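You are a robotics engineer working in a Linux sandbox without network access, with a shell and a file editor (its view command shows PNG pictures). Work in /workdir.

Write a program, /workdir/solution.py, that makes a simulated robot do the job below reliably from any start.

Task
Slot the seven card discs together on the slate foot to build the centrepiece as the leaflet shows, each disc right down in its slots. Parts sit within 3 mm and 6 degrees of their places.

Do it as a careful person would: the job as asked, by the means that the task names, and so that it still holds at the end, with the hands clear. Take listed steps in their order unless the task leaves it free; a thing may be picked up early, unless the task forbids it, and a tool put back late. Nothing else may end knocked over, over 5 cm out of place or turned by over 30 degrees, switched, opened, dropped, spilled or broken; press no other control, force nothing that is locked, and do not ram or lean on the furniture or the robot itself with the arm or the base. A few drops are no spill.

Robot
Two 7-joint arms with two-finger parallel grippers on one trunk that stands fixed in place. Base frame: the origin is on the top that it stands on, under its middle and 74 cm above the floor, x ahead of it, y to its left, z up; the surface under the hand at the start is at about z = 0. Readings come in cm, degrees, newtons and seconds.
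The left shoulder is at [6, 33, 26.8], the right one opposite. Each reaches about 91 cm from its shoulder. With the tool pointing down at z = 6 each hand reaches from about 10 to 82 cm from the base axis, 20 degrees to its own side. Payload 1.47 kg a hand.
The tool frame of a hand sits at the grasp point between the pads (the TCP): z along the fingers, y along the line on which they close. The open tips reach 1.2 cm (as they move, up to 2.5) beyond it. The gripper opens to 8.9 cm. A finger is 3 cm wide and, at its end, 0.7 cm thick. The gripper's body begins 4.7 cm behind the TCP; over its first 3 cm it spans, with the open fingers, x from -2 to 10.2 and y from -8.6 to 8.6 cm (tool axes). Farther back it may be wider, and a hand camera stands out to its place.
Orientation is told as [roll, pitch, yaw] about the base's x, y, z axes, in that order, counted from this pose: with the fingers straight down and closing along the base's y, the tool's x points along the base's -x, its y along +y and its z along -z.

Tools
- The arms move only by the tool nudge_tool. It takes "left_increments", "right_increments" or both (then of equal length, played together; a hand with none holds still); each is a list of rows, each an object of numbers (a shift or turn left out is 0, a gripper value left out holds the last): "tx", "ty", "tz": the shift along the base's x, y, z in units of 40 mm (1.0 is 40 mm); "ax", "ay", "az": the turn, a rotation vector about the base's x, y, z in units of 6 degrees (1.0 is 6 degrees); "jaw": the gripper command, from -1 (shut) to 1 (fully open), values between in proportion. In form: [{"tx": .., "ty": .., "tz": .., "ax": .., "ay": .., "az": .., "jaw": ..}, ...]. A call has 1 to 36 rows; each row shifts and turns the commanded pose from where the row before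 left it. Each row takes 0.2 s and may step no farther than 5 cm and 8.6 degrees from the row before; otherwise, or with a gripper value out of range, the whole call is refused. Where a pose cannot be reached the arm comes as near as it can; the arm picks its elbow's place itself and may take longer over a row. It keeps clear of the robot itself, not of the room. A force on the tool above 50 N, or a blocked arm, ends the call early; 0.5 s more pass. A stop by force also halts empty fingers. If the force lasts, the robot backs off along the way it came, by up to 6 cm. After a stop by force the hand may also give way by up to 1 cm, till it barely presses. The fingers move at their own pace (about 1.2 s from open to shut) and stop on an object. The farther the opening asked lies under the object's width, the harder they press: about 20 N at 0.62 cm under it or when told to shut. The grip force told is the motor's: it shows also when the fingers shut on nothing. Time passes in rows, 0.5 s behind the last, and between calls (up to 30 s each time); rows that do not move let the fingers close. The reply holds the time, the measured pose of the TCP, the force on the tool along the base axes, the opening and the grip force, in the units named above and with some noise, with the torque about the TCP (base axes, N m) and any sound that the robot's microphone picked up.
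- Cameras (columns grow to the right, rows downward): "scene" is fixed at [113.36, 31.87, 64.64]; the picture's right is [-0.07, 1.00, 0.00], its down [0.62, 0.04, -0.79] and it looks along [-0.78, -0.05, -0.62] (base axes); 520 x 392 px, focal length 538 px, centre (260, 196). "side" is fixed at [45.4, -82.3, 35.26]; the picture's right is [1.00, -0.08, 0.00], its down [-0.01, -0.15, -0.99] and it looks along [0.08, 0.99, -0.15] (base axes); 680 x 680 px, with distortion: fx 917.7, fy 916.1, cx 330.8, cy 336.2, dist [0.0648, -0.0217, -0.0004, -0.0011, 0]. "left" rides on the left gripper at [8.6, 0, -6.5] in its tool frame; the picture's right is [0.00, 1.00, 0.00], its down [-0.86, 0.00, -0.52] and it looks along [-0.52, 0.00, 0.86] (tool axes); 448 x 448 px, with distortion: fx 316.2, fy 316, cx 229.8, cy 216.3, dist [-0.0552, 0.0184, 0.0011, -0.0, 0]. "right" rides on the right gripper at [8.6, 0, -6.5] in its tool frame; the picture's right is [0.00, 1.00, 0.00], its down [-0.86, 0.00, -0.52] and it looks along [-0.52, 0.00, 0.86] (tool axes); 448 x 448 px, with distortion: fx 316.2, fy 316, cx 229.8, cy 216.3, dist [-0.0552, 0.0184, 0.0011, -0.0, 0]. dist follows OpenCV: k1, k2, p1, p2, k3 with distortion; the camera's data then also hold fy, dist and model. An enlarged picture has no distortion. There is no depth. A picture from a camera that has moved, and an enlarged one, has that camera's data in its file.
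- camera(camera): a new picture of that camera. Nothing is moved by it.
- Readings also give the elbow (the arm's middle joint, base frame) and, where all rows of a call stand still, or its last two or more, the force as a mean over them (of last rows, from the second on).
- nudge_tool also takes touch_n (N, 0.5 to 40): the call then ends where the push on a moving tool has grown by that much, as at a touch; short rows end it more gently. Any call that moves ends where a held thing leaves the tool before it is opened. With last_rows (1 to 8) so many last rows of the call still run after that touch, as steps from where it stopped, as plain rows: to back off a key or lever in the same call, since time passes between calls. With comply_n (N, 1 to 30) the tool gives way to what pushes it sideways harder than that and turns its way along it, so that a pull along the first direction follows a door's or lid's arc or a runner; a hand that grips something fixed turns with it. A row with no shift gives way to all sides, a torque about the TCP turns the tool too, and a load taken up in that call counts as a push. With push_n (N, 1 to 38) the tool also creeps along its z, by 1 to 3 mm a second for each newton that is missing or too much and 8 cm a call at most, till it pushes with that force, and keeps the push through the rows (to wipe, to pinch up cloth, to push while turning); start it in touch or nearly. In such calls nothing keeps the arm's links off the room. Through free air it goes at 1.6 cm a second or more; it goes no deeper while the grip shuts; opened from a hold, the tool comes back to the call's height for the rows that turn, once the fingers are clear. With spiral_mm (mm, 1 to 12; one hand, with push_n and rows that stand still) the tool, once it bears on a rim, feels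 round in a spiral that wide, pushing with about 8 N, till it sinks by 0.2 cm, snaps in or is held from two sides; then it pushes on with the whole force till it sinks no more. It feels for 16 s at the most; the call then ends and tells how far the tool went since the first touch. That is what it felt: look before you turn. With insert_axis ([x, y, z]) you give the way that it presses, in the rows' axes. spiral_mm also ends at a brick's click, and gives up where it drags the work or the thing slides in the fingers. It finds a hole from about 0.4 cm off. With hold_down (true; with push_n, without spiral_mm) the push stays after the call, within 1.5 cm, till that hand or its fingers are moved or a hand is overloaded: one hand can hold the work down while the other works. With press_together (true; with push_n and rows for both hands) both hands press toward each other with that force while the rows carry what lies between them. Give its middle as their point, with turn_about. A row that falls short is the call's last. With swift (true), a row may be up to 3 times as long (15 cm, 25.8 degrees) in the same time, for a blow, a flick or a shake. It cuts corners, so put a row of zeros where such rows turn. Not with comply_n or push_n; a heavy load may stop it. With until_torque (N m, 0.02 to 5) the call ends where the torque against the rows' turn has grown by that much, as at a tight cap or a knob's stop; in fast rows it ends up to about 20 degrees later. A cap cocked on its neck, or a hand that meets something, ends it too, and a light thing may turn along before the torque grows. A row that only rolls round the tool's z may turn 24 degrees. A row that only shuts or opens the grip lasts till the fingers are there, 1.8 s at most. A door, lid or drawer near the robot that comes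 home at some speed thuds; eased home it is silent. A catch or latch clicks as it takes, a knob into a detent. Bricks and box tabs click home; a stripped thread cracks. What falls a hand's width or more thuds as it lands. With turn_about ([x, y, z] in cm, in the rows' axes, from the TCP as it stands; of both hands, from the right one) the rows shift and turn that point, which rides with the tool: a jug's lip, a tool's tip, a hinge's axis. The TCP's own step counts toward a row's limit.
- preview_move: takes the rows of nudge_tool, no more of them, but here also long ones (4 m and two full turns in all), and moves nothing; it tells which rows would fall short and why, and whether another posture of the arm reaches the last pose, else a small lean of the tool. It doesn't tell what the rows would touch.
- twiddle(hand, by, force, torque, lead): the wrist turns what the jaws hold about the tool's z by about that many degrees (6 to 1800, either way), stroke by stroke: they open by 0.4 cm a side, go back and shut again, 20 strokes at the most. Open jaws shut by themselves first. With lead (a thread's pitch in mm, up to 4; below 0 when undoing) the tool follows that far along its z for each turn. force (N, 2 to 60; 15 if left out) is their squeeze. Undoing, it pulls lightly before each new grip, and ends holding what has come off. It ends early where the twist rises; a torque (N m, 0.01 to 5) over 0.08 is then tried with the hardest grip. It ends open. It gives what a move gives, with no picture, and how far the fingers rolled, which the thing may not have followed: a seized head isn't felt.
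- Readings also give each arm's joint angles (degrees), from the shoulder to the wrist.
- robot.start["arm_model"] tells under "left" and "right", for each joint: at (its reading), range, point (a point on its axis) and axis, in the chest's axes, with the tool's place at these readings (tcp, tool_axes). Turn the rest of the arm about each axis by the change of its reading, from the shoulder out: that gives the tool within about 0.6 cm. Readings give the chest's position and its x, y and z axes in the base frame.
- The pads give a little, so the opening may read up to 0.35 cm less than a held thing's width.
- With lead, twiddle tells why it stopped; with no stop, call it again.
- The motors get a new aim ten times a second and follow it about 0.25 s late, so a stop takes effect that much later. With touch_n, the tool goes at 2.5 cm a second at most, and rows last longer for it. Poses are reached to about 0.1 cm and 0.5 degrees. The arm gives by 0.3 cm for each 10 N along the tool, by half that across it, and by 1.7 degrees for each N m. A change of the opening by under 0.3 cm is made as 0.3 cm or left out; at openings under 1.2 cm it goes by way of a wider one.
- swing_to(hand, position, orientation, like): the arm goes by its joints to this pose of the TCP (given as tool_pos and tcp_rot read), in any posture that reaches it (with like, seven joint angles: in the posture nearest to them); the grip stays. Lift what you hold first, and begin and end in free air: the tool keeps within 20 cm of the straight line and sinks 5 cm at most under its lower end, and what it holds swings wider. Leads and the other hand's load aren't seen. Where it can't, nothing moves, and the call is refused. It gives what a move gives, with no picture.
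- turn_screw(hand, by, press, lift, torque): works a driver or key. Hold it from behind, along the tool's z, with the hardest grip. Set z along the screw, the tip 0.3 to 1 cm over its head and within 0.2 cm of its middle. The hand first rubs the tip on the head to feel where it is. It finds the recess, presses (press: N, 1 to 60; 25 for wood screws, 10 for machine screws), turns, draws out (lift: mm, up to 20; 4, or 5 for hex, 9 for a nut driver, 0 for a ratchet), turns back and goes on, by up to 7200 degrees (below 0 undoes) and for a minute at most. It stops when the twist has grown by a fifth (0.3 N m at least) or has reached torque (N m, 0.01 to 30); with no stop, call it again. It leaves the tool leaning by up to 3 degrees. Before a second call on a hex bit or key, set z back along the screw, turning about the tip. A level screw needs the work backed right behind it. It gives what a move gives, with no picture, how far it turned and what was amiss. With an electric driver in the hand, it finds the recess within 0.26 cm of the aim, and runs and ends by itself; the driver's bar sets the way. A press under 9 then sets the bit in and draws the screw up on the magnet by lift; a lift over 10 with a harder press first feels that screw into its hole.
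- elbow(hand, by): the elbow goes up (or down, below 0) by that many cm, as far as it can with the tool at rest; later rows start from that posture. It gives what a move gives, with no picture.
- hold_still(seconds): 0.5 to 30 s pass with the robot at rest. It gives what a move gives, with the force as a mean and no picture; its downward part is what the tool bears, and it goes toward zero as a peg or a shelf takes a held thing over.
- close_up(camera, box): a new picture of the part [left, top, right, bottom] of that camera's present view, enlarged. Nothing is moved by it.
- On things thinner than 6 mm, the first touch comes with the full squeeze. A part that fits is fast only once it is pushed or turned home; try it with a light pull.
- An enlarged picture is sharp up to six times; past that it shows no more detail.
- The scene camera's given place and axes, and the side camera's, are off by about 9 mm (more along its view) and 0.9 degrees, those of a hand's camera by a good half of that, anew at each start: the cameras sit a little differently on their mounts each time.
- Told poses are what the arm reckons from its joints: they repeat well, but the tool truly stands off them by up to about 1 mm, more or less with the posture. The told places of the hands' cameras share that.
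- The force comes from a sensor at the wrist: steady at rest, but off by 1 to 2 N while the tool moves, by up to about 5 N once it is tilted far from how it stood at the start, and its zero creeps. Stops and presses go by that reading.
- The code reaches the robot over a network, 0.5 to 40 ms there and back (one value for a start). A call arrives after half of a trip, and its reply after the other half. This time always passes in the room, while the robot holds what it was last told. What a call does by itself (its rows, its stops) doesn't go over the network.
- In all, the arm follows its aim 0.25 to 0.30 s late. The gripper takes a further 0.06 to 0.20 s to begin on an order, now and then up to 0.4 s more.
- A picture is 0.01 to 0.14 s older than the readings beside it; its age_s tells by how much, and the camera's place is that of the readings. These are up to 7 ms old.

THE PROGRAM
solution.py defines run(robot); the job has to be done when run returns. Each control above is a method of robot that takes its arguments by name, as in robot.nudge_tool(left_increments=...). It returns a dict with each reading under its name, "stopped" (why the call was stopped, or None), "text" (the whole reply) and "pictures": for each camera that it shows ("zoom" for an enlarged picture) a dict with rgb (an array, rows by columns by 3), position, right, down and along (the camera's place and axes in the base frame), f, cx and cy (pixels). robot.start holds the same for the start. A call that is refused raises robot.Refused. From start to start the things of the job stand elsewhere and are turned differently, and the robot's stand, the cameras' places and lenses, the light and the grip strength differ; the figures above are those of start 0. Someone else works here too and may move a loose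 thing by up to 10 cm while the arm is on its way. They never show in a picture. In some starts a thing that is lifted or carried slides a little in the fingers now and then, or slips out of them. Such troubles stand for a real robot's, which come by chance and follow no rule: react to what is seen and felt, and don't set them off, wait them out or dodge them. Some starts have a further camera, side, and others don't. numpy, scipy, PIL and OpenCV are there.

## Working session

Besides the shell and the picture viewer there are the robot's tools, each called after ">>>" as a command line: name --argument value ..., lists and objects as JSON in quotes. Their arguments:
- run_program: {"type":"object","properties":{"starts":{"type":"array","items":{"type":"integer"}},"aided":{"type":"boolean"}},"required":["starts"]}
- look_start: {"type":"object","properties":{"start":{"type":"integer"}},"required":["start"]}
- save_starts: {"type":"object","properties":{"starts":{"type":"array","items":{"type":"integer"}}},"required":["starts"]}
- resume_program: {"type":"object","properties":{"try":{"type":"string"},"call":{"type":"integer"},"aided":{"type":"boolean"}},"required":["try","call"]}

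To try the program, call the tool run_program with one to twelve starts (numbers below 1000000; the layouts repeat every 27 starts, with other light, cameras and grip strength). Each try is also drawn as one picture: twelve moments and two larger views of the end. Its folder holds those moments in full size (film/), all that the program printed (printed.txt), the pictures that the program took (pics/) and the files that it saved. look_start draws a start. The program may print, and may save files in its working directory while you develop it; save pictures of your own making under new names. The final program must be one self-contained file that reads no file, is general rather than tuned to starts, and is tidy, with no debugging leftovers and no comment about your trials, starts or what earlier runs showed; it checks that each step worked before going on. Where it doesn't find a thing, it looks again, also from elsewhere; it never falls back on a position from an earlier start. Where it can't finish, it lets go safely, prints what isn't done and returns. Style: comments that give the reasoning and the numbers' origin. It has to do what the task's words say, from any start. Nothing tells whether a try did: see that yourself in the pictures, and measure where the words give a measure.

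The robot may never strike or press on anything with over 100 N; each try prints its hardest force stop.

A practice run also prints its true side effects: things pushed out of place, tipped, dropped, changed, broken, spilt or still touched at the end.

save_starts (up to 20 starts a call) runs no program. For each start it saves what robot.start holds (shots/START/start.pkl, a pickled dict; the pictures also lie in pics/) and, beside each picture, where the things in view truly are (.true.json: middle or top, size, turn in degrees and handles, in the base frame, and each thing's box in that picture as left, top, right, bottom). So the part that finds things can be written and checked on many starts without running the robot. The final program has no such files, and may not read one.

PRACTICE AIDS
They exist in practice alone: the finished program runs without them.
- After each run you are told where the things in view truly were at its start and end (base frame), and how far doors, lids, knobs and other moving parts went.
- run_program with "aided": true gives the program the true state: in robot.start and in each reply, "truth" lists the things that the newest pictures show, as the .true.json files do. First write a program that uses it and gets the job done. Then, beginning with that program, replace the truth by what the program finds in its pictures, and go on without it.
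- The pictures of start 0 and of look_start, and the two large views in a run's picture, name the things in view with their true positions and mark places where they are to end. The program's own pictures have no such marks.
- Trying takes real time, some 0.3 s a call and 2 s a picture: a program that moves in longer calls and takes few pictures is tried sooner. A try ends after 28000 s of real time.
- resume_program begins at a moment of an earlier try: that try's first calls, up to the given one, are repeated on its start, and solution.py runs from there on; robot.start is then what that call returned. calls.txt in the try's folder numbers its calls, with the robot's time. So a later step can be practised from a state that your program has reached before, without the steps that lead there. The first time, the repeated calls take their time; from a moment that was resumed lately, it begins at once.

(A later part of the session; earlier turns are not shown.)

```bash
cd /workdir; cat src/h_job.py
```

```text
# ---------------------------------------------------------------- measuring things

def viewpoint(target, yaw, height, back=0.0, aside=0.0):
    """An upright tool pose over a target, drawn back to its camera's side."""
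    return pose(*target, yaw) @ pose(-back, aside, height) @ DOWN


def around(T, margin):
    """The corners of a box round the disc at T."""
    return carry(T, np.array(list(itertools.product((-1, 1), repeat=3))) * (np.array([RADIUS, 0, RADIUS]) + margin))


def locate(thing, T, views, spread, others=()):
    """Fit a thing's place on the table (x, y, z, yaw) to pictures, from T on; returns it and its support."""
    fit = Fit(views, lambda x: thing.laid_out(T @ pose(*x)), spread, others).search().search(0.25).refine()
    debug("locate " + thing.name, fit, T @ pose(*fit.x))
    return T @ pose(*fit.x), min(fit.support(view=k) for k in range(len(views)))


def detail(thing, part, views, spread, others=()):
    """Fit one of a thing's parts by itself, free in all six ways; returns its pose and support."""
    rest = thing.laid_out(parts=[p for p in thing.parts if p is not part]) + list(others)
    T = thing.T @ part.place
    fit = Fit(views, lambda x: [(part.plate, T @ twist(x))], spread, rest).refine((7, 5, 4, 3, 2, 2))
    debug("detail", fit, T @ twist(fit.x), fit.x)
    return T @ twist(fit.x), min(fit.support(view=k) for k in range(len(views)))


def face_tint(view, thing, disc):
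    """The middling tint of a disc's face, from the spots on its upper part that nothing hides."""
    eye = view.camera[:3, 3]
    T = thing.T @ disc.place
    side = np.sign(carry(inv(T), eye)[1]) * (THICK / 2 + 0.02)
    points = carry(T, [(x, side, z) for x in np.linspace(-2.8, 2.8, 15) for z in np.linspace(-1, 2, 7)
                       if 1.7 < math.hypot(x, z) < 3.0 and (z < 1.5 or abs(x) < 1.5)])
    points = points[view.inside(view.project(points))]
    for plate, where in thing.laid_out() + view.in_front:
        points = points[~plate.hides(carry(inv(where), eye), carry(inv(where), points))]
    if len(points) < 8 or abs(unit(carry(inv(T), eye))[1]) < 0.15:
        return None
    columns, rows = np.rint(view.project(points)).astype(int).T
    return np.median(tint(view.rgb[rows, columns]), 0)


def slide(view, disc, T, others=()):
    """How a disc that should be at T sits in the fingers, from the hand's own edge-on picture.

    The fingers leave it free only to slide, and its weight slides it straight down.  That
    lengthens the strip of rim in the picture; the strip's sides tell where its plane is.
    """
    def fit_at(T):
        return Fit([view], lambda x: [(disc.plate, T @ pose(y=x[0], yaw=x[1], lean=x[2]))], (0.2, 0.7, 0.7), others)

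    fit = fit_at(T).search().refine()
    T = fit.parts(fit.x)[0][1]
    drops, scores = np.arange(-0.6, 3.1, 0.05), []
    for drop in drops:
        points, normals = view.edges(disc.plate, pose(z=-drop) @ T, others)
        pixels = view.project(carry(pose(z=-drop) @ T, points))
        offsets, weights = view.nearest_edge(pixels, normals, 3)
        hits = (weights > 0.1) * np.exp(-(offsets / 1.8) ** 2)
        # Each row of the picture counts once, for or against; the strip's end counts like 15 rows.
        sides, end = np.abs(normals[:, 0]) > 0.7, pixels[:, 1] < pixels[:, 1].min(initial=np.inf) + 2
        order = np.argsort(pixels[sides, 1])
        rows = np.diff(pixels[sides, 1][order], prepend=pixels[:, 1].min(initial=0) * 0 + (pixels[sides, 1].min() if sides.any() else 0))
        scores.append(np.sum(np.minimum(rows, 8) * (hits[sides][order] - 0.4)) + 15 * np.sum(hits[end & ~sides]) / max(1, np.sum(end & ~sides)))
    drop = drops[np.argmax(scores)]
    fit = fit_at(pose(z=-drop) @ T).refine()
    debug("slide", fit, fit.parts(fit.x)[0][1], np.r_[drop, max(scores)])
    return fit.parts(fit.x)[0][1], drop, fit.support()


# ---------------------------------------------------------------- the job

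GRIP_HEIGHT = 2.7               # TCP above a disc's middle: the fingertips, 2.4 on, stay above the discs below
HOVER = 11.0                    # this far above its place a disc (7 across) clears its neighbours by 4
MEETING = 2 * SLOT_DEPTH        # this far above its seat a disc's rim meets the rims below
LOOKOUT = 38.0                  # TCP height for overviews: above the leaflet with room to spare


def grip(tilt):
    """The tool in the frame of the disc that it holds; the tilt is about the disc's middle, in its plane."""
    return pose(spin=tilt) @ pose(z=GRIP_HEIGHT) @ DOWN


class Job:
    def __init__(self, robot):
        self.tower, self.racks, self.leaflet = Tower(), [Rack(4), Rack(3)], Leaflet()
        self.body = Body(robot, [self.tower, *self.racks, self.leaflet])
        self.glances = []           # whole pictures taken since anything last moved
        self.tints = {}             # each racked disc's tint, less the table's
        self.favourite = None       # the hand that reaches the work best
        self.load = None            # (hand, disc, the disc's pose in the tool's frame)
        self.failed = []            # ways of going about a disc that came to nothing

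    # Finding things

    def free_places(self, thing, last=None):
        """Where a thing may stand: near where it last did, or else anywhere in the arms' reach."""
        turns = {Tower: 15, Rack: 15, Leaflet: 10}[type(thing)]
        if last is not None:
            # Things get moved by up to 10 cm; the rest is for the cameras' errors.
            places = places_in(last[:2, 3] - 18, last[:2, 3] + 18, 1.5, angles(last)[0] + np.arange(-60, 61, turns))
        elif thing is self.leaflet:
            places = places_in((-40, -80), (90, 80), 2.0, np.arange(0, 360, turns))
        else:
            places = places_in((-30, -80), (86, 80), 1.5, np.arange(0, 180, turns))
        for known in self.body.things:
            if known.T is not None and known is not thing:
                places = places[np.hypot(*(places[:, :2] - known.T[:2, 3]).T) > 9]
        return places

    def overlook(self, thing, T):
        """Take a hand's camera to where it sees a place well, the discs of a rack by their faces."""
        body, choices = self.body, []
        for hand, more, back in itertools.product(HANDS, range(0, 360, 30), (4, 12, 22)):
            if thing is self.leaflet:
                penalty, height, back = abs(wrap(more - 90)) / 10, LOOKOUT + 7, back + 10
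            else:
                penalty, height = abs(back - 12) / 2, LOOKOUT
                if thing in self.racks:
                    penalty += (0, 2, 12, 30)[abs(int(wrap(more - 90, 180))) // 30]
            choices.append((penalty, hand, viewpoint(T[:3, 3], angles(T)[0] + more, height, back)))
        hand = body.visit(choices)
        self.glances.append(body.glance(hand))
        return hand

    def confirm(self, thing, hand, T):
        """Whether the thing's edges are there, in an enlarged picture; if so it is placed by them."""
        view = self.body.look(hand, np.vstack([around(where, 2.5) for _, where in thing.laid_out(T)]), still=True)
        starts = (0, -20, 20, -40, 40) if thing is self.tower else (0,)
        for more in starts:
            found, support = locate(thing, T @ pose(yaw=more), [view], (2, 2, 0.3, 12))
            if support > (0.7 if thing is self.tower else 0.45):
                break
        else:
            return False
        thing.T = found
        for disc in thing.discs() if thing in self.racks else ():
            seen = face_tint(view, thing, disc)
            if seen is not None:
                self.tints[disc] = seen - self.glances[-1].balance
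        return all(disc in self.tints for disc in thing.discs()) or thing is self.tower

    def find(self, thing):
        """Look where the pictures so far suggest; a look in vain counts against that place next time."""
        last = thing.T
        for attempt in range(9):
            places = self.free_places(thing, last if attempt < 3 else None)
            known = [t.T[:2, 3] for t in self.body.things if t.T is not None] or [(30, 0)]
            (score, T), (second, _) = likeliest(thing, self.glances, places, 2, np.mean(known, 0))
            print("find", thing.name, attempt, round(score, 2), round(second, 2), T[:2, 3], angles(T)[0])
            if thing is self.leaflet and score > 0.4 and second < 0.7 * score and len(self.glances) > 1:
                thing.T = T
                return True
            try:
                hand = self.overlook(thing, T)
            except NoWay:
                continue
            if thing is not self.leaflet:
                near = places[np.hypot(*(places[:, :2] - T[:2, 3]).T) < 20]
                (score, T), = likeliest(thing, self.glances[-1:], near)
                print("   seen", round(score, 2), T[:2, 3], angles(T)[0])
                if score > 0.15 and self.confirm(thing, hand, T):
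                    return True
        return False

    def survey(self):
        body = self.body
        for hand in HANDS:
            # Straight up first: a hand may start beside the leaflet.
            body.lift(hand, max(LOOKOUT - body.tool(hand)[2, 3], 0.5), touch_n=15)
            body.jaws(hand, GAP)
        self.glances = [body.glance("scene")]
        for thing in (self.tower, *self.racks):
            if not self.find(thing):
                raise Trouble(f"the {thing.name} was not found")
        if not self.find(self.leaflet):
            print("The leaflet was not seen anywhere near the work.")
        body.floor = 0.0
        # The leaflet lists two pink, two grey, two green and one gold: share those out as the tints fit best.
        discs = [disc for rack in self.racks for disc in rack.discs()]
        misfits = np.array([[unlikeness(self.tints[disc], colour) for colour in LEVELS] for disc in discs])
        for i, k in zip(*linear_sum_assignment(misfits)):
            discs[i].colour, discs[i].plate = LEVELS[k], DISC[LEVELS[k]]
            print("disc", LEVELS[k], self.tints[discs[i]], np.sort(misfits[i]).round(1))

        def effort(hand):
            planner = body.planner(hand, alone=True)
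            places = [rack.T @ disc.place for rack in self.racks for disc in rack.discs()] + [self.tower.T @ s for s in seats()]
            return sum(min(60, *(planner.stroke(T @ pose(yaw=flip) @ grip(0), HOVER)[0] for flip in (0, 180))) for T in places)

        self.favourite = min(HANDS, key=effort)

    def calibrate(self, hand):
        """Measure how a hand's camera really sits, from views of the tower."""
        body, tower = self.body, self.tower
        target = (*tower.T[:2, 3], tower.top())
        planner = body.planner(hand, alone=True)
        ahead = min(range(0, 360, 20), key=lambda yaw: sum(
            min(planner.posture(viewpoint(target, yaw + more, 12))[0], 100) for more in (-80, 0, 80)))
        views = []
        # Turning about the tool's axis shows where the camera is; shifting shows how it is turned.
        for more, height, aside in ((-80, 12, 0), (-40, 22, 8), (0, 11, 0), (40, 22, -8), (80, 12, 0)):
            body.visit([(abs(turned) / 4 + up + abs(shift), hand,
                         viewpoint(target, ahead + more + turned, height + up, 0, aside + shift))
                        for turned, up, shift in itertools.product((0, -25, 25, -50, 50), (0, 8), (0, -6, 6))])
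            view = body.look(hand, np.vstack([around(T, 1.5) for _, T in tower.laid_out()]))
            T, support = locate(tower, tower.T, [view], (1.5, 1.5, 0.6, 5))
            if support < 0.55:
                raise Missing(tower)
            fit = Fit([view], lambda x: tower.laid_out(T @ twist(x)), (0.3, 0.3, 0.5, 2, 2, 2)).refine()
            views.append((view.camera, T @ twist(fit.x)))
        level, middle = pose(*tower.T[:2, 3], 0, angles(tower.T)[0]), pose(z=tower.top() - 2)

        def misses(x):
            """x: the tower's pose as this arm reckons it, and the camera's error."""
            found = [inv(level @ middle @ twist(x[:6])) @ camera @ twist(x[6:]) @ inv(camera) @ seen @ middle
                     for camera, seen in views]
            # A degree counts as a mm.  Upright views cannot tell the camera's height from the table's, which is 0.
            return np.r_[np.ravel([[*D[:3, 3], *(rotvec(D) / 10)] for D in found]), x[2], x[3:5] / 50, x[6:] / 100]

        solution = least_squares(misses, np.zeros(12))
        print("calibration", hand, solution.x, np.abs(solution.fun).max(), solution.fun.std())
        if np.abs(solution.fun).max() > 0.15:
            raise Missing(tower)
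        body.camera_errors[hand] = twist(solution.x[6:])
        tower.T = level @ pose(*solution.x[:3], solution.x[5])

    # One disc

    def choose(self, colour, seat):
        """The handiest disc of a colour, hand and grip: (hand, rack, disc, flip, tilt)."""
        options = []
        for hand in HANDS:
            planner = self.body.planner(hand, alone=True)
            for tilt in (0, -10, 10, -20, 20):
                placing = min(planner.stroke(self.tower.T @ seat @ pose(yaw=flip) @ grip(tilt), HOVER)[0] for flip in (0, 180))
                extra = placing + abs(tilt) / 2 + 12 * (hand != self.favourite)
                for rack in self.racks:
                    for disc, flip in itertools.product(rack.discs(), (0, 180)):
                        if disc.colour == colour and extra < np.inf:
                            way = hand, rack, disc, flip, tilt
                            cost = planner.stroke(rack.T @ disc.place @ pose(yaw=flip) @ grip(tilt), HOVER)[0]
                            options.append((cost + extra + 40 * self.failed.count(way), way))
        cost, way = min(options, key=lambda option: option[0], default=(np.inf, None))
        if cost == np.inf:
            raise Trouble(f"no {colour} disc is within reach")
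        print("choose", round(cost, 1), way[0], way[1].name, way[3:])
        return way

    def hover(self, hand, low):
        """Swing to above a working pose."""
        planner = self.body.planner(hand, alone=True)
        cost, q = planner.stroke(low, HOVER)
        if cost == np.inf:
            raise NoWay(f"the {hand} arm cannot work there")
        self.body.go(hand, q, then=[planner.posture(low, q, fingers=False)[1]])

    def look_across(self, hand, T, near=None):
        """A picture of the face of the disc at T."""
        self.body.visit([(abs(abs(more) - 90) / 10 + abs(6 - back) + up, hand,
                          viewpoint(T[:3, 3], angles(T)[0] + more, GRIP_HEIGHT + HOVER + up, back))
                         for more, back, up in itertools.product((-130, -90, -50, 50, 90, 130), (0, 6, 12), (0, 8))], near)
        return self.body.look(hand, around(T, 2.0))

    def descend(self, hand, T, point):
        """Go down to T with a light touch, where nothing should be in the way."""
        stopped = self.body.move(hand, T, touch_n=5)
        if stopped:
            raise Trouble(f"the {hand} hand touched something on its way down")
        miss = self.body.settle(hand, T, point)
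        print("descend", round(miss, 3), self.body.joints(hand).round())
        if miss > 0.25:
            raise NoWay(f"the {hand} arm falls short")

    def pick(self, hand, rack, disc, flip, tilt):
        body, middle = self.body, (0, 0, GRIP_HEIGHT)

        def tool_at(T):
            yaw, spin, _ = angles(T @ pose(yaw=flip))
            return pose(*T[:3, 3], yaw, spin) @ grip(tilt)

        # From the side the disc shows where it stands along its groove and how it is spun.
        near = body.planner(hand, alone=True).stroke(tool_at(rack.T @ disc.place), HOVER)[1]
        views = [self.look_across(hand, rack.T @ disc.place, near)]
        found, support = locate(rack, rack.T, views, (1.2, 1.2, 0.2, 4))
        if support < 0.35:
            raise Missing(rack)
        rack.T = found
        T, support = detail(rack, disc, views, (0.2, 0.1, 0.1, 0.5, 3, 1))
        if support < 0.65:
            raise Missing(rack)
        # Edge-on, with the fingertips 1.3 above the rims, it shows where the fingers have to go.
        self.hover(hand, tool_at(T))
        self.descend(hand, pose(z=4.5) @ tool_at(T), middle)
        views.append(body.look(hand, around(T, 1.0)))
        fit = Fit(views, lambda x: [(disc.plate, T @ twist(x))], (0.15, 0.15, 0.1, 1, 2, 1),
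                  rack.laid_out(parts=[part for part in rack.parts if part is not disc])).refine((8, 6, 4, 3, 2, 2))
        T = T @ twist(fit.x)
        debug("both", fit, T, fit.x)
        if min(fit.support(view=0), fit.support(view=1)) < 0.55:
            raise Missing(rack)
        self.descend(hand, tool_at(T), middle)
        body.jaws(hand, 0)
        if abs(body.opening(hand) - THICK) > 0.12:
            raise Trouble("the fingers did not close on the disc")
        self.load = hand, disc, inv(body.tool(hand)) @ T @ pose(yaw=flip)
        rack.parts.remove(disc)
        body.lift(hand, 2, touch_n=15)
        body.lift(hand, HOVER - 2)

    def aim(self, seat, spread):
        """From a picture of the tower and the held disc: the tool's pose that seats the disc."""
        body, tower, (hand, disc, held) = self.body, self.tower, self.load
        bearers = [part for part in tower.parts if part.place[2, 3] < seat[2, 3] - 1][-2:]
        T = body.tool(hand) @ held
        in_view = [around(tower.T @ part.place, 0.3)[1::2] for part in bearers] + [carry(body.tool(hand), [(3.1, 0, 7), (2.5, 0, 2)])]
        view = body.look(hand, np.vstack(in_view))
        if body.opening(hand) < THICK / 2:
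            raise Trouble("the disc has slipped out of the fingers")
        T, drop, support = slide(view, disc, body.tool(hand) @ held)
        if support < 0.5:
            raise Trouble("the disc in the fingers is not seen")
        # A slide that small is within what the picture can tell.
        T = T if abs(drop) > 0.25 else pose(z=drop) @ T
        self.load = hand, disc, inv(body.tool(hand)) @ T
        found, support = locate(tower, tower.T, [view], (spread, spread, 0.05, 3 * spread), [(disc.plate, T)])
        if support < 0.55:
            raise Missing(tower)
        tower.T, mouths = found, []
        for part in bearers:
            along = carry(inv(part.place), seat[:3, 3])[0]
            bearer, _ = detail(tower, part, [view], (0.08, 0.08, 0.03, 1.5, 0.5, 0.5), [(disc.plate, T)])
            mouths.append(carry(inv(tower.T @ seat) @ bearer, (along, 0, root(along) + 0.4)))
        print("mouths", np.ravel(mouths), "held", (inv(self.load[2]))[:3, 3], np.round(angles(self.load[2] @ DOWN), 2))
        return tower.T @ seat @ pose(*np.mean(mouths, 0)[:2]) @ inv(self.load[2])

    def place(self, seat):
        body, tower, (hand, disc, held) = self.body, self.tower, self.load
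        planner = body.planner(hand, alone=True)
        flip = min((0, 180), key=lambda flip: planner.stroke(tower.T @ seat @ pose(yaw=flip) @ inv(held), HOVER)[0])
        seat = seat @ pose(yaw=flip)
        self.hover(hand, tower.T @ seat @ inv(held))
        goal = self.aim(seat, 1.0)
        slots = carry(self.load[2], (0, 0, -2.5))
        body.move(hand, pose(z=MEETING + 0.7) @ goal, touch_n=4)
        for attempt in range(5):
            goal = self.aim(seat, 0.25)
            height = body.tool(hand)[2, 3] - goal[2, 3]
            if height < 0.3:
                break
            if attempt:
                height += 0.5
            print("settle", body.settle(hand, pose(z=height) @ goal, slots), height)
            stopped = body.move(hand, pose(z=-0.35) @ goal, touch_n=4 + attempt)
            print("insert", bool(stopped), carry(body.tool(hand), slots) - carry(goal, slots), body.readings[hand + "_ft_force"], body.readings[hand + "_moment"])
            if body.tool(hand)[2, 3] - goal[2, 3] < 0.2 and (stopped or body.readings[hand + "_ft_force"][2] > 1.5):
                break
        else:
            raise Trouble("the disc does not go down in its slots")
        body.jaws(hand, GAP)
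        self.load = None
        body.lift(hand, HOVER)
        tower.parts.append(Part(disc.plate, seat, disc.colour))
        views = [self.look_across(hand, tower.T @ seat)]
        found, support = locate(tower, tower.T, views, (0.4, 0.4, 0.05, 1.5))
        if support < 0.55:
            raise Missing(tower)
        tower.T = found
        T, support = detail(tower, tower.parts[-1], views, (0.1, 0.05, 0.2, 1, 2, 1))
        print("CHECK", (inv(tower.T @ seat) @ T)[:3, 3], rotvec(inv(tower.T @ seat) @ T), support)

    def build(self):
        body = self.body
        self.survey()
        for colour, seat in zip(LEVELS, seats()):
            print("=====", colour)
            count = len(self.tower.parts)
            for attempt in range(4):
                way = None
                try:
                    if self.load is None:
                        way = self.choose(colour, seat)
                        if way[0] not in body.camera_errors:
                            self.calibrate(way[0])
                        self.pick(*way)
                    self.place(seat)
                except Trouble as trouble:
                    print("TROUBLE", trouble, body.readings["time"])
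                    for hand in HANDS:
                        if body.tool(hand)[2, 3] < 28:
                            body.lift(hand, 28 - body.tool(hand)[2, 3])
                    if "slipped" in str(trouble):
                        body.look("scene")
                        raise
                    if isinstance(trouble, Missing):
                        self.glances = [body.glance("scene")]
                        if not self.find(trouble.thing):
                            raise
                    else:
                        self.failed.append(way)
                if len(self.tower.parts) > count:
                    break
            else:
                raise Trouble("gave up")
        print("DONE")


def run(robot):
    Job(robot).build()
```

```bash
cd /workdir; for f in mk.sh tail.py replay.py rp.py common.py t9.py t10.py ds1.py x2.py x3.py slips.py lay.py; do echo "#### $f"; cat dev/$f; done; ls runs; python3 dev/lay.py
```

```text
#### mk.sh
cd /workdir; cat src/*.py dev/tail.py > solution.py && python3 -c "import solution"
#### tail.py


# ---- development only
import pickle, traceback, os
np.set_printoptions(precision=3, suppress=True, linewidth=170)
SHOTS = []
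def draw(view,parts,others=(),scale=1.5):
    im=cv2.resize(view.rgb[:,:,::-1],None,fx=scale,fy=scale,interpolation=cv2.INTER_CUBIC)
    for i,(plate,T) in enumerate(parts):
        pts,n=view.edges(plate,T,[*parts[:i],*parts[i+1:],*others])
        px=view.project(carry(T,pts)); o,w=view.nearest_edge(px,n,2)
        for p,oo,ww in zip(px,o,w):
            cv2.circle(im,tuple(np.rint(((p+0.5)*scale-0.5)*8).astype(int)),7,(0,255,0) if ww>0.1 and abs(oo)<1.3 else (0,0,255),-1,cv2.LINE_AA,3)
    return im
def debug(tag, fit, T, more=""):
    n=len(SHOTS); SHOTS.append(tag)
    print(f"[{n}]", tag, T[:3, 3], np.round(angles(T), 2), "support", [round(float(fit.support(view=k)), 2) for k in range(len(fit.views))], len(fit.weights), more)
    if os.environ.get('DRAW'):
        im=np.hstack([cv2.resize(draw(v, fit.parts(fit.x), fit.others),(672,672)) for v in fit.views])
        cv2.putText(im,f"{n} {tag}",(5,22),0,0.8,(0,255,255),2)
        cv2.imwrite(f"/workdir/view/dbg_{n:03d}.jpg", im)
class Recorder:
    def __init__(s, robot):
        s.robot, s.start, s.Refused, s.log = robot, robot.start, robot.Refused, []
    def __getattr__(s, name):
        def call(**k):
            try:
                r = getattr(s.robot, name)(**k)
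            except s.Refused as e:
                s.log.append((name, k, str(e))); print("   REFUSED", name, e); raise
            q = dict(r); q['pictures'] = {c: {a: b for a, b in p.items() if a != 'rgb'} for c, p in r.get('pictures', {}).items()}
            s.log.append((name, k, q))
            if name == 'swing_to':
                d = np.array(r[k['hand'] + '_joint angles']) - k['like']
                if np.abs(d).max() > 4: print("   swing off", len(s.log), np.round(k['like']), d.round())
            return r
        return call
_run = run
def run(robot):
    rec = Recorder(robot)
    try:
        _run(rec)
    except Exception:
        print(traceback.format_exc())
    finally:
        st = dict(robot.start); st['pictures'] = {c: {a: b for a, b in p.items() if a != 'rgb'} for c, p in st['pictures'].items()}
        pickle.dump((st, rec.log), open('log.pkl', 'wb'))
        print("calls", len(rec.log))
#### replay.py
"""load(run) -> start, log with pictures put back; Fake(run) replays them in order."""
import pickle,cv2,glob,os
def load(run):
    d=glob.glob(f'/workdir/runs/{run}*')[0]
    st,L=pickle.load(open(d+'/log.pkl','rb'))
    for c,p in st['pictures'].items(): p['rgb']=cv2.imread(f'{d}/pics/000_{c}.png')[:,:,::-1]
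    files=iter(sorted((f for f in glob.glob(d+'/pics/*.png') if '/000_' not in f),key=lambda f:int(os.path.basename(f).split('_')[0])))
    for name,k,r in L:
        if isinstance(r,str): continue
        for c,p in r.get('pictures',{}).items():
            p['file']=next(files); assert p['file'].endswith(c+'.png'); p['rgb']=cv2.imread(p['file'])[:,:,::-1]
    return st,L
class Fake:
    class Refused(Exception): pass
    def __init__(s,run): s.start,s.L=load(run); s.i=0
    def __getattr__(s,name):
        def call(**k):
            if s.i>=len(s.L): raise SystemExit('end of log')
            n,kk,r=s.L[s.i]; s.i+=1
            if n!=name: raise SystemExit(f'diverged at {s.i}: {name} vs {n}')
            if isinstance(r,str): raise s.Refused(r)
            return r
        return call
#### rp.py
"""replay a run with the present code: DRAW=1 python3 dev/rp.py 012"""
import glob,sys,os
for f in sorted(glob.glob('/workdir/src/*.py'))+['/workdir/dev/tail.py','/workdir/dev/replay.py']: exec(compile(open(f).read(),f,'exec'))
_run(Fake(sys.argv[1]))
#### common.py
import glob,pickle,sys,json,time
sys.path.insert(0,'/workdir/dev')
from mont import mont
def draw(view,parts,others=(),scale=2):
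    im=cv2.resize(view.rgb[:,:,::-1],None,fx=scale,fy=scale,interpolation=cv2.INTER_CUBIC)
    for i,(plate,T) in enumerate(parts):
        pts,n=view.edges(plate,T,[*parts[:i],*parts[i+1:],*others])
        px=view.project(carry(T,pts)); o,w=view.nearest_edge(px,n,2)
        for p,oo,ww in zip(px,o,w):
            cv2.circle(im,tuple(np.rint(((p+0.5)*scale-0.5)*8).astype(int)),8,(0,255,0) if ww>0.1 and abs(oo)<1.3 else (0,0,255),-1,cv2.LINE_AA,3)
    return im
np.set_printoptions(precision=3,suppress=True,linewidth=170)
def truth(i):
    th=[]
    for j in [k for k in range(200) if k%27==i%27]:
        for f in glob.glob(f'/workdir/shots/{j}/pics/*.true.json'):
            for t in json.load(open(f))['things']:
                if 'size' in t and not any(u['name']==t['name'] and np.linalg.norm(np.subtract(u['centre'],t['centre']))<2 for u in th): th.append(t)
    out={'discs':[]}
    for t in th:
        T=pose(*t['centre'][:2],0,t['yaw'])
        if t['name']=='slate foot': out['foot']=T
        elif t['name']=='leaflet': out['leaflet']=T
        elif t['name']=='disc rack': out[4 if t['size'][1]>18 else 3]=T
    return out
#### t9.py
import glob
for f in sorted(glob.glob('src/*.py'))+['dev/common.py','dev/replay.py']: exec(open(f).read())
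class R: pass
ims=[]
for i in map(int,sys.argv[1:]) if sys.argv[1:] else range(40):
    r=R(); r.start=pickle.load(open(f'shots/{i}/start.pkl','rb')); tr=truth(i); b=Body(r,[])
    sp=np.vstack([TRUNK_BALLS]+[b.spheres(h) for h in HANDS]); t0=time.time()
    G=[Glance(b.lenses[c],sp) for c in os.environ.get('CAMS','scene').split(',')]
    line=f'{i:2d}'; im=b.lenses['scene'].rgb[:,:,::-1].copy()
    for k,t in (('foot',Tower()),(4,Rack(4)),(3,Rack(3)),('leaflet',Leaflet())):
        P=places_in((-40,-75),(85,75),2.0 if k=='leaflet' else 1.5,np.arange(0,360,10) if k=='leaflet' else np.arange(0,180,30 if k=='foot' else 15))
        if k==3: P=P[np.hypot(*(P[:,:2]-c[0][1][:2,3]).T)>10]
        c=likeliest(t,G,P,2); line+=f' | {str(k)[0]} {c[0][0]:.2f} {c[1][0]:5.2f}'
        if k in tr:
            d=np.linalg.norm((c[0][1]-tr[k])[:2,3]); a=wrap(angles(c[0][1])[0]-angles(tr[k])[0],360 if k=='leaflet' else 180)
            line+=f' d{d:4.1f} a{a:4.0f}'+('!!' if d>3.5 else '  ')
        else: line+=' '*14
        for pl,T in t.laid_out(c[0][1]):
            for p in b.lenses['scene'].project(carry(T,pl.points[::6])): cv2.circle(im,tuple(np.rint(p).astype(int)),0,{'foot':(0,0,255),3:(0,255,255),4:(255,0,255),'leaflet':(255,0,0)}[k],1)
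    print(line,round(time.time()-t0,1)); cv2.putText(im,str(i),(5,25),0,1,(0,0,255),2); ims.append(im)
mont(ims[:12],4,'view/m.png',0.85)
#### t10.py
import glob,pickle,sys
for f in sorted(glob.glob('/workdir/src/*.py'))+['/workdir/dev/tail.py']: exec(open(f).read())
from mont import mont
def debug(*a): pass
def slide2(view, plate, T):
    down = T[2, 1] * T[:3, 1] - [0, 0, 1]
    def fitted(drop):
        start = pose(*drop * down) @ T
        fit = Fit([view], lambda x: [(plate, start @ twist(x))], (0.08, 0.05, 0.1, 0.3, 0.7, 0.3)).refine((6, 4, 3, 2))
        end = (fit.pixels[:, 1] < fit.pixels[:, 1].min(initial=np.inf) + 1.5) & (np.abs(fit.normals[:, 1]) > 0.9)
        hits = fit.weights * np.exp(-(fit.offsets / 1.3) ** 2)
        return np.mean(np.minimum(hits,0.5)*2) + 0.5 * np.sum(hits[end]) / max(end.sum(), 1), start @ twist(fit.x), drop, fit
    all_=[fitted(d) for d in np.arange(-0.2, 3.1, 0.2)]
    if len(sys.argv)>1: print(np.round([a[0] for a in all_],2))
    _,T,drop,fit=max(all_, key=lambda e: e[0])
    fit = Fit([view], lambda x: [(plate, T @ twist(x))], (0.2, 0.05, 0.4, 0.5, 1.0, 0.5)).refine((3, 2, 2, 2))
    return T @ twist(fit.x), drop, fit
D=pickle.load(open('/workdir/dev/held.pkl','rb')); ims=[]
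for run_,i,rgb,f,c,cam,col,tool,held,true,w in D:
    v=View(dict(rgb=rgb,f=f,cx=c[0],cy=c[1],right=cam[:3,0],down=cam[:3,1],along=cam[:3,2],position=cam[:3,3]))
    v.in_front=[(FINGER, tool @ pose(y=side * w / 2, yaw=side * 90)) for side in (-1, 1)]
    T,drop,fit=slide2(v,DISC[col],tool@pose(held[0,3],0,held[2,3])@DOWN)
    print(run_[4:],i,col,int(f),'true',(carry(inv(tool),true)-[0,0,2.7]).round(2),'est',(carry(inv(tool),T[:3,3])-[0,0,2.7]).round(2),round(drop,2),round(fit.support(),2))
    ims.append(draw(v,[(DISC[col],T)],scale=1))
mont(ims[:24],6,'/workdir/view/a.jpg',0.7)
mont([ims[k] for k in (7,8,9,16,24,29)],3,'/workdir/view/a.jpg',1.0)
#### ds1.py
"""dump (view, colour, tool, hold at the grasp, true centre) at each aim of the 010 runs"""
import sys,pickle,io,contextlib
exec(open('/workdir/runs/010_start1/solution.py').read()); exec(open('/workdir/dev/replay.py').read())
out=[]
for run_ in ('010_start1','010_start3','010_start7'):
    F=Fake(run_); old=slide; first={}
    J=Job(F)
    def slide(view,disc,T,others=()):
        hand,_,held=J.load; tool=J.body.tool(hand); first.setdefault(id(disc),held)
        tr=F.L[F.i-1][2]['truth']; tr=tr['things'] if isinstance(tr,dict) else tr
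        c=[t['centre'] for t in tr if t['name']=='slotted disc' and 'centre' in t and np.linalg.norm(carry(inv(tool),t['centre'])-[0,0,2.7])<3]
        if c: out.append((run_,F.i-1,view.rgb,view.f,view.centre,view.camera,disc.colour,tool,first[id(disc)],np.array(c[0]),J.body.opening(hand)))
        return old(view,disc,T,others)
    try:
        with contextlib.redirect_stdout(io.StringIO()): J.build()
    except BaseException as e: print(run_,repr(e))
    slide=old
pickle.dump(out,open('/workdir/dev/held.pkl','wb')); print(len(out))
#### x2.py

def tips(w): return 1.2 + math.sqrt(5.5**2 - (3.5465 - (8.89 - w)/2)**2) - 4.204
def things_of(reply):
    tr = reply['truth']; return tr['things'] if isinstance(tr, dict) else tr
def _run(robot):
    job = Job(robot); body = job.body
    def see(cam):
        body.call("hold_still", seconds=0.5)
        return things_of(body.call("camera", camera=cam))
    th = things_of(robot.start)
    for t in th:
        T = pose(*t['centre'][:2], 0, t['yaw']) if 'centre' in t else None
        if t['name'] == 'slate foot': job.tower.T = T
        if t['name'] == 'leaflet': job.leaflet.T = T
        if t['name'] == 'disc rack': job.racks[t['size'][1] < 18].T = T
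    for h in HANDS:
        body.lift(h, max(38 - body.tool(h)[2, 3], 0.5)); body.jaws(h, GAP)
    body.floor = 0
    rack = job.racks[0]; hand = 'left'
    T = rack.T @ rack.grooves[0]
    flip = min((0, 180), key=lambda f: body.planner(hand).stroke(T @ pose(yaw=f) @ grip(0), HOVER)[0])
    low = T @ pose(yaw=flip) @ grip(0)
    job.hover(hand, low); body.move(hand, low, rest=1); body.jaws(hand, 0); print('grip', body.opening(hand))
    body.lift(hand, HOVER)
    body.visit([(0, hand, pose(38,-8,9,yaw,0,20) @ grip(0)) for yaw in range(0, 360, 30)])
    print('drop from', body.tool(hand)[:3, 3], body.opening(hand)); r = body.call("nudge_tool", left_increments=[{"jaw": -0.6}])
    body.call("hold_still", seconds=2); body.lift(hand, 15)
    d = [t for t in see(hand) + see('scene') if t['name'] == 'slotted disc' and 'centre' in t and t['centre'][2] < 3]; print(d)
    c = d[0]['centre']
    # rim grasp
    w = 8.0; body.jaws(hand, w)
    yaw = min(range(0, 360, 15), key=lambda y: body.planner(hand).stroke(viewpoint((*c[:2], 0), y, 8), 10)[0])
    low = viewpoint((*c[:2], 0), yaw, tips(w))
    body.visit([(0, hand, pose(z=10) @ low)]); see(hand)
    for _ in range(2):
        body.move(hand, pose(z=1) @ low, rest=1); body.settle(hand, pose(z=1) @ low, (0, 0, 0))
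        c = [t for t in see(hand) if t['name'] == 'slotted disc' and 'centre' in t and t['centre'][2] < 3][0]['centre']; print(c)
        low = viewpoint((*c[:2], 0), yaw, tips(w))
    print(body.move(hand, pose(z=-0.5) @ low, step=0.2, touch_n=3), body.tool(hand)[:3, 3], tips(body.opening(hand)), body.opening(hand), body.readings['left_ft_force'])
    z = body.tool(hand)[2, 3]
    body.lift(hand, tips(7) - tips(w) + 0.08, rest=2); print(body.tool(hand)[:3, 3], body.readings['left_ft_force'])
    see('side'); 
    for o in (7.3, 6.95, 6.6):
        body.jaws(hand, o); r = body.call("hold_still", seconds=0.5)
        print('jaw', o, body.opening(hand), r['left_grip_force'], r['left_ft_force'], body.tool(hand)[:3, 3])
        if r['left_grip_force'] > 3: break
    see(hand)
    print(body.lift(hand, 2, step=0.5), body.opening(hand)); print([t for t in see(hand) if t['name'] == 'slotted disc' and t['tilt'] > 40])
    print(body.lift(hand, 12), body.opening(hand)); print([t for t in see(hand) if t['name'] == 'slotted disc' and t['tilt'] > 40], body.tool(hand)[:3, 3], body.readings['left_grip_force'])
    print(body.call('nudge_tool', left_increments=[{'jaw': -1}])['text'][:0], body.opening(hand), body.readings['left_grip_force']); body.call("hold_still", seconds=2); print([t for t in see(hand) if t['name'] == 'slotted disc' and t['tilt'] > 40], body.opening(hand))
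#### x3.py

def things_of(reply):
    tr = reply['truth']; return tr['things'] if isinstance(tr, dict) else tr
def _run(robot):
    body = Body.__new__(Body)
    body.robot, body.things, body.readings = robot, [], dict(robot.start)
    body.arms = {hand: Arm(robot.start["arm_model"][hand], robot.start["chest position"]) for hand in HANDS}
    body.first_places = [np.array([70, 30]), np.array([70, -30])]; body.floor = 5
    def st(tag):
        r = body.call('camera', camera='side'); body.call('camera', camera='left'); body.call('camera', camera='right')
        print(tag, [(body.opening(h), body.readings[h + '_grip_force'], body.readings[h + '_ft_force']) for h in HANDS], [(t['centre'], t['tilt']) for t in things_of(r) if t['name'] == 'slotted disc' and t['centre'][2] > 8])
    def raw(hand, q):
        try: body.swing(hand, q)
        except NoWay:
            T = body.arms[hand].tool(q); print('raw')
            body.call("swing_to", hand=hand, position=T[:3, 3].tolist(), orientation=Rotation.from_matrix((T @ DOWN)[:3, :3]).as_euler("xyz", degrees=True).tolist(), like=q.tolist())
    held = pose(z=1.83, lean=90) @ pose(spin=-90)      # disc in giver's tool: disc z = tool -x
    print(held.round(2))
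    if held[0, 2] > 0: held = held @ pose(spin=180)
    best = []
    for x, y, yaw, lean, spin, flip in itertools.product((40,), (-5,), range(0, 360, 30), (-45, 45), (0,), (0, 180)):
        D = pose(x, y, 25, yaw, spin, lean)
        a, b = D @ inv(held), D @ pose(yaw=flip) @ grip(0)
        ca, qa = body.planner('left', alone=True).posture(a); cb, qb = body.planner('right', alone=True).posture(b)
        if cb < np.inf: cb += body.planner('right', alone=True).posture(b @ pose(z=-12), qb)[0]
        if ca + cb < np.inf:
            A, B = body.arms['left'], body.arms['right']
            gap = (cdist(A.centres(qa)[0, :-1], B.centres(qb)[0, :-1]) - A.radii[:-1, None] - B.radii[:-1]).min()
            best.append((ca + cb + 5 * max(0, 3 - gap), gap, yaw, lean, flip, a, b, qa, qb))
    best.sort(key=lambda e: e[0]); print([np.round(e[:5], 1) for e in best[:5]])
    a, b, qa, qb = best[0][5:]
    body.swing('left', qa); body.move('left', a, rest=1); st('giver')
    back = b @ pose(z=-12)
    raw('right', body.planner('right', alone=True).posture(back, qb)[1]); body.move('right', back, rest=1); st('taker')
    print(body.move('right', b, touch_n=5, rest=2), body.tool('right')[:3, 3] - b[:3, 3], body.readings['text'][:300]); st('in')
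    body.jaws('right', 0); st('shut')
    body.jaws('left', 8.0); body.move('left', body.tool('left') @ pose(z=-8)); st('away')
    # second handover: left takes it by the faces from the side
    D = body.tool('right') @ inv(grip(0))
    body.jaws('left', GAP)
    best = []
    for ang, flip in itertools.product((-180, -135, -100, -90, 90, 100, 135), (0, 180)):
        a = D @ pose(spin=ang) @ pose(z=1.3) @ pose(yaw=flip) @ grip(0)
        ca, qa = body.planner('left', alone=True).posture(a)
        if ca < np.inf: ca += body.planner('left', alone=True).posture(a @ pose(z=-12), qa)[0]
        if ca < np.inf:
            gap = (cdist(A.centres(qa)[0, :-1], body.spheres('right')[:-1, :3]) - A.radii[:-1, None] - B.radii[:-1]).min()
            best.append((ca + 20 * max(0, 1 - gap), gap, ang, flip, a, qa))
    best.sort(key=lambda e: e[0]); print([np.round(e[:4], 1) for e in best[:8]])
    a, qa = best[0][4:]; back = a @ pose(z=-12)
    raw('left', body.planner('left', alone=True).posture(back, qa)[1]); body.move('left', back, rest=1); st('taker')
    print(body.move('left', a, touch_n=5, rest=2), body.tool('left')[:3, 3] - a[:3, 3], body.readings['text'][:300]); st('in')
    body.jaws('left', 0); st('shut')
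    body.jaws('right', GAP); body.move('right', body.tool('right') @ pose(z=-8)); st('away')
#### slips.py
import sys; sys.path.insert(0,'/workdir/dev')
exec(open('/workdir/src/a_head.py').read()); import pickle,glob
np.set_printoptions(precision=2,suppress=True,linewidth=170)
for run in sys.argv[1:]:
    st,L=pickle.load(open(glob.glob(f'/workdir/runs/{run}*')[0]+'/log.pkl','rb')); R=dict(st)
    for i,(n,k,r) in enumerate(L):
        if isinstance(r,str): continue
        R.update(r)
        if n in('close_up','camera') and 'truth' in r:
            for h in HANDS:
                if R[h+'_gripper_width']<0.5:
                    T=pose(*R[h+'_tool_pos']); T[:3,:3]=Rotation.from_euler('xyz',R[h+'_tcp_rot'],degrees=True).as_matrix(); T=T@DOWN
                    tr=r['truth']['things'] if isinstance(r['truth'],dict) else r['truth']
                    for t in tr:
                        if t['name']=='slotted disc' and 'centre' in t and np.linalg.norm(carry(inv(T),t['centre'])-[0,0,2.7])<3:
                            print(run,i,R['time'],h,carry(inv(T),t['centre'])-[0,0,2.7],'tilt',t.get('tilt'),t.get('foot_top_z'),'tool',R[h+'_tcp_rot'])
#### lay.py
import glob
for f in sorted(glob.glob('/workdir/src/*.py')): exec(open(f).read())
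exec(open('/workdir/dev/common.py').read())
for i in range(27):
    t=truth(i); s=''
    for k in ('foot',3,4,'leaflet'):
        if k in t:
            c=t[k][:2,3]; s+=f" | {k} {c[0]:.0f},{c[1]:.0f} {angles(t[k])[0]:.0f} (L{np.hypot(*(c-[6,33])):.0f} R{np.hypot(*(c-[6,-33])):.0f})"
    print(i,s)
003_start3
004_start3
005_start3
006_start3
007_start3
008_start3
009_start3
010_start1
010_start3
010_start7
011_start3
012_start3
013_start3
014_start3
015_start3
016_start3
017_start3
0  | foot 50,32 47 (L44 R78) | 3 60,42 79 (L55 R93) | 4 40,22 53 (L36 R65) | leaflet 30,52 40 (L31 R88)
1  | foot 21,-27 -69 (L62 R16) | 3 34,-36 -26 (L74 R28) | leaflet 44,-9 -34 (L57 R45)
2  | foot 42,27 25 (L37 R70) | 3 61,33 47 (L55 R85) | 4 33,4 17 (L40 R46) | leaflet 36,50 48 (L34 R88)
3  | foot 46,20 30 (L42 R66) | 3 64,29 27 (L58 R85) | 4 27,11 65 (L31 R49) | leaflet 35,47 46 (L32 R85)
4  | foot 48,22 16 (L43 R69) | 3 55,37 33 (L49 R85) | 4 35,12 54 (L36 R54) | leaflet 33,48 37 (L31 R85)
5  | foot 46,28 71 (L40 R73) | 3 68,40 75 (L62 R96) | 4 35,14 42 (L35 R55) | leaflet 33,49 45 (L31 R86)
6  | foot 48,35 21 (L42 R80) | 3 59,44 41 (L54 R93) | 4 39,18 58 (L37 R61) | leaflet 37,61 41 (L42 R99)
7  | foot 14,2 -74 (L32 R36) | 3 15,-17 -84 (L51 R18) | 4 26,16 -86 (L27 R52) | leaflet 52,5 -90 (L54 R59)
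8  | foot 47,24 48 (L42 R70) | 3 66,30 80 (L60 R87) | 4 35,9 66 (L38 R51) | leaflet 32,52 25 (L32 R89)
9  | foot 44,27 32 (L38 R71) | 3 57,37 31 (L51 R87) | 4 37,12 44 (L38 R55) | leaflet 35,55 39 (L37 R93)
10  | foot 51,25 66 (L46 R73) | 4 31,14 44 (L32 R53) | leaflet 40,54 54 (L40 R93)
11  | foot 53,29 66 (L47 R77) | 3 67,45 57 (L62 R99) | 4 37,19 23 (L34 R61) | leaflet 44,57 33 (L45 R98)
12  | foot 27,-34 -7 (L70 R21) | 3 44,-46 -40 (L87 R40) | 4 12,-15 -29 (L48 R19) | leaflet 51,-4 -55 (L59 R54)
13  | foot 16,2 -84 (L33 R36) | 3 23,-22 -71 (L57 R20) | 4 19,18 -76 (L20 R53) | leaflet 50,6 -76 (L51 R59)
14  | foot 49,32 25 (L43 R77) | 4 39,19 49 (L36 R61) | leaflet 31,58 39 (L36 R95)
15  | foot 22,-29 -38 (L64 R17) | 3 35,-50 -67 (L88 R33) | 4 10,-13 -67 (L46 R21) | leaflet 46,0 -24 (L51 R52)
16  | foot 50,32 71 (L44 R78) | 4 36,23 62 (L32 R63) | leaflet 32,62 37 (L39 R99)
17  | foot 18,2 80 (L34 R36) | 3 14,20 83 (L15 R54)
18  | foot 28,-28 -38 (L65 R23) | 3 28,-48 -38 (L83 R26) | leaflet 46,-6 -45 (L56 R48)
19  | foot 24,-26 -10 (L62 R19) | 3 40,-45 -57 (L85 R36) | leaflet 46,-12 -46 (L60 R45)
20  | foot 19,-10 -97 (L44 R27) | 3 22,-24 -87 (L59 R18) | 4 18,10 -95 (L26 R45) | leaflet 52,-1 -102 (L57 R55)
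21  | foot 41,28 76 (L36 R70) | 3 59,42 78 (L54 R92) | 4 33,11 68 (L35 R52) | leaflet 34,54 49 (L35 R91)
22  | foot 44,30 50 (L38 R74) | 3 57,44 11 (L52 R92) | 4 30,16 31 (L29 R54) | leaflet 29,57 55 (L33 R93)
23  | foot 18,-3 -96 (L38 R32) | 3 15,-22 -95 (L56 R14) | 4 24,10 -91 (L29 R47) | leaflet 52,-12 -106 (L64 R50)
24  | foot 16,-3 -86 (L37 R32) | 3 21,-20 -93 (L55 R20) | leaflet 53,-8 -109 (L62 R53)
25  | foot 20,-11 -71 (L46 R26) | 3 23,-27 -64 (L63 R18) | 4 20,13 -95 (L25 R48) | leaflet 53,-4 -89 (L60 R55)
26  | foot 14,-6 -107 (L40 R28) | 3 24,-31 -82 (L66 R18) | leaflet 53,-3 -98 (L59 R56)
```

```bash
cd /workdir; ls runs/010_start3 runs/010_start3/film | head -40; ls runs/010_start3/pics | wc -l; cat runs/010_start3/printed.txt | cut -c1-200 | head -70
```

```text
runs/010_start3:
calls.txt
film
film.png
log.pkl
pics
printed.txt
solution.py

runs/010_start3/film:
00_0s.png
01_18s.png
02_49s.png
03_69s.png
04_89s.png
05_116s.png
06_142s.png
07_178s.png
08_211s.png
09_250s.png
10_309s.png
11_329s.png
102
find foot 0 0.82 0.22 [48. 19.] 22.5
   seen 1.01 [46.5 20. ] 29.999999999999996
[0] locate foot [46.092 19.846  0.458] [31.02  0.    0.  ] support [0.95] 478 
find rack for 4 0 0.83 0.54 [28.   9.5] 70.00000000000001
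   swing off 11 [ 79.   1.  -2.  91.   0.  88. -83.] [-9.  0.  9. -0. -0.  0.  0.]
   seen 0.5 [28.5  9.5] 65.0
[1] locate rack for 4 [27.211 10.06   0.581] [65.26  0.    0.  ] support [0.88] 1110 
find rack for 3 0 1.1 0.51 [65.  28.5] 27.499999999999996
   swing off 16 [-12.  -7.  12.  70.  -0. 117. -36.] [ 7.  0. -6.  0. -1. -0.  1.]
   seen 0.58 [64.5 29.5] 27.499999999999996
[2] locate rack for 3 [64.517 29.74   0.653] [26.44  0.    0.  ] support [0.75] 915 
find leaflet 0 1.22 0.49 [35.5 47.5] 45.00000000000001
disc green [ 0.246  0.379 -0.427] [20.2 20.2 22.2 35.5 35.5 84.7 84.7]
disc pink [ 0.654  0.127 -0.712] [  5.9   5.9  52.8  56.   56.  161.4 161.4]
disc grey [ 0.394  0.262 -0.409] [18.3 18.3 20.8 29.9 29.9 50.6 50.6]
disc gold [ 0.405  0.643 -0.456] [  6.   86.8  86.8 103.  103.  139.1 139.1]
disc grey [ 0.262  0.018 -0.32 ] [ 5.5  5.5 41.9 41.9 48.4 48.4 62.2]
disc green [ 0.034  0.285 -0.394] [  2.9   2.9  51.4  51.4  65.7 144.4 144.4]
disc pink [ 0.578  0.154 -0.523] [  3.8   3.8  35.7  35.7  38.8 121.8 121.8]
===== pink
choose 13.7 left rack for 3 (180, 0)
[3] locate foot [46.043 20.524  0.518] [29.98  0.    0.  ] support [0.95] 542 
[4] locate foot [45.953 20.759  0.491] [30.05  0.    0.  ] support [0.95] 544 
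[5] locate foot [45.629 20.726  0.498] [29.9  0.   0. ] support [0.95] 542 
[6] locate foot [45.353 20.646  0.449] [29.98  0.    0.  ] support [0.96] 522 
   swing off 33 [ 16.  -5.   2. 132.   0.  53.  78.] [-6. -0.  6.  0.  0. -0. -0.]
[7] locate foot [45.338 20.337  0.488] [29.91  0.    0.  ] support [0.94] 508 
calibration left [-0.047  0.649 -0.     0.134 -0.233 -0.955  0.245 -0.39   0.312  0.116  0.205 -0.015] 0.041312510263785004 0.015125797566677231
[8] locate rack for 3 [63.975 29.42   0.041] [26.36  0.    0.  ] support [0.67] 731 
[9] detail [61.535 34.36   4.26 ] [26.4  -2.23  0.04] support [0.96] 237 [ 0.007  0.009  0.019  0.046 -2.231  0.034]
descend 0.024 [ -1.  22.   0. 108.  -1.  48.  26.]
[10] both [61.511 34.268  4.137] [26.22 -2.41  0.22] support [0.95, 0.97] 378 [-0.068 -0.072 -0.121  0.173 -0.183 -0.18 ]
descend 0.029 [ -1.  26.   0. 110.  -2.  42.  27.]
   swing off 47 [ 18.  -5.  -2. 128.  -0.  57. -44.] [-7. -0.  7.  0.  1. -0. -1.]
[11] slide [47.45  21.397 16.606] [119.98   0.11   0.15] support [0.91] 85 [ -0.05  103.326]
[12] locate foot [45.7   20.372  0.012] [30.03  0.    0.  ] support [0.96] 560 
[13] detail [46.697 18.645  2.006] [30.04 -0.02  0.22] support [0.97] 280 [-0.001  0.006 -0.006  0.218 -0.015  0.011]
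[14] detail [44.69  22.119  2.005] [30.04 -0.05  0.28] support [0.95] 280 [ 0.     0.019 -0.007  0.278 -0.055  0.013]
mouths [-2.002  0.001 -1.408  2.008  0.002 -1.408] held [-0.029  0.02   2.684] [ 0.22  0.11 -0.15]
[15] slide [47.422 21.374  8.645] [120.11   0.11   0.15] support [0.91] 129 [ -0.15  140.049]
[16] locate foot [45.693 20.363  0.028] [29.96  0.    0.  ] support [0.96] 481 
[17] detail [46.69  18.634  2.03 ] [29.97 -0.05  0.23] support [0.96] 275 [ 0.001  0.003  0.002  0.23  -0.05   0.01 ]
[18] detail [44.688 22.108  2.026] [29.94 -0.07  0.2 ] support [0.95] 206 [ 0.001  0.013 -0.002  0.205 -0.072 -0.016]
mouths [-2.005  0.001 -1.399  2.005  0.002 -1.401] held [-0.029  0.034  2.684] [-0.01  0.11 -0.15]
settle 0.007270232687347327 2.863026673082727
insert True [ 0.002 -0.015 -0.097] [0.2, -0.1, 0.5] [0.02, -0.01, 0.01]
[19] locate foot [45.768 20.415  0.032] [30.01  0.    0.  ] support [0.96] 637 
[20] detail [47.504 21.423  5.634] [120.07  -0.23  -0.14] support [0.95] 234 [ 0.004 -0.008 -0.002 -0.14  -0.231  0.06 ]
CHECK [ 0.004 -0.008 -0.002] [-0.14  -0.231  0.06 ] 0.9487179487179487
===== pink
choose 24.0 left rack for 4 (0, 0)
[21] locate rack for 4 [27.413 10.585  0.027] [64.44  0.    0.  ] support [0.69] 801 
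[22] detail [29.903  9.399  4.223] [64.4  -2.52 -0.09] support [0.95] 222 [ 0.005 -0.008 -0.004 -0.088 -2.52  -0.043]
descend 0.075 [ 44. -15.   2. 153.  -3.  43. -68.]
[23] both [29.844  9.389  4.315] [64.32 -2.74 -0.33] support [0.94, 0.92] 469 [-0.031  0.048  0.094 -0.242 -0.221 -0.063]
descend 0.065 [ 44.  -7.   2. 155.  -4.  34. -66.]
[24] slide [43.977 19.368 16.573] [119.54   0.26   0.72] support [0.92] 89 [  0.1   112.982]
[25] locate foot [45.704 20.365  0.021] [30.04  0.    0.  ] support [0.95] 720 
[26] detail [46.702 18.637  2.016] [30.08 -0.06  0.09] support [0.95] 233 [-0.002  0.005 -0.005  0.093 -0.061  0.04 ]
[27] detail [44.697 22.111  2.017] [30.05 -0.13  0.31] support [0.98] 203 [ 0.002  0.016 -0.004  0.306 -0.127  0.006]
mouths [-2.     0.004 -1.409  2.004  0.003 -1.41 ] held [0.014 0.016 2.747] [ 0.15 -0.04 -0.12]
[28] slide [44.065 19.374  8.333] [120.49  -0.24   0.02] support [0.89] 134 [  0.1   151.981]
[29] locate foot [45.723 20.351  0.017] [30.  0.  0.] support [0.96] 579 
[30] detail [46.72  18.623  2.017] [30.02 -0.11  0.13] support [0.95] 216 [-0.001  0.006 -0.001  0.131 -0.113  0.018]
[31] detail [44.718 22.089  2.02 ] [29.94 -0.21  0.29] support [0.95] 136 [-0.001  0.008  0.003  0.288 -0.214 -0.066]
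mouths [-2.     0.005 -1.407  1.999  0.01  -1.407] held [0.014 0.051 2.747] [ 0.01 -0.04 -0.12]
settle 0.08685670965326019 2.8106352340639553
insert True [ 0.002 -0.005  0.121] [-0.5, -0.1, 0.7] [-0.02, -0.01, 0.01]
[32] locate foot [45.762 20.376  0.029] [29.93  0.    0.  ] support [0.94] 650 
[33] detail [44.024 19.39   5.627] [119.97  -0.06  -0.04] support [0.95] 235 [ 0.013 -0.002 -0.006 -0.038 -0.056  0.039]
```

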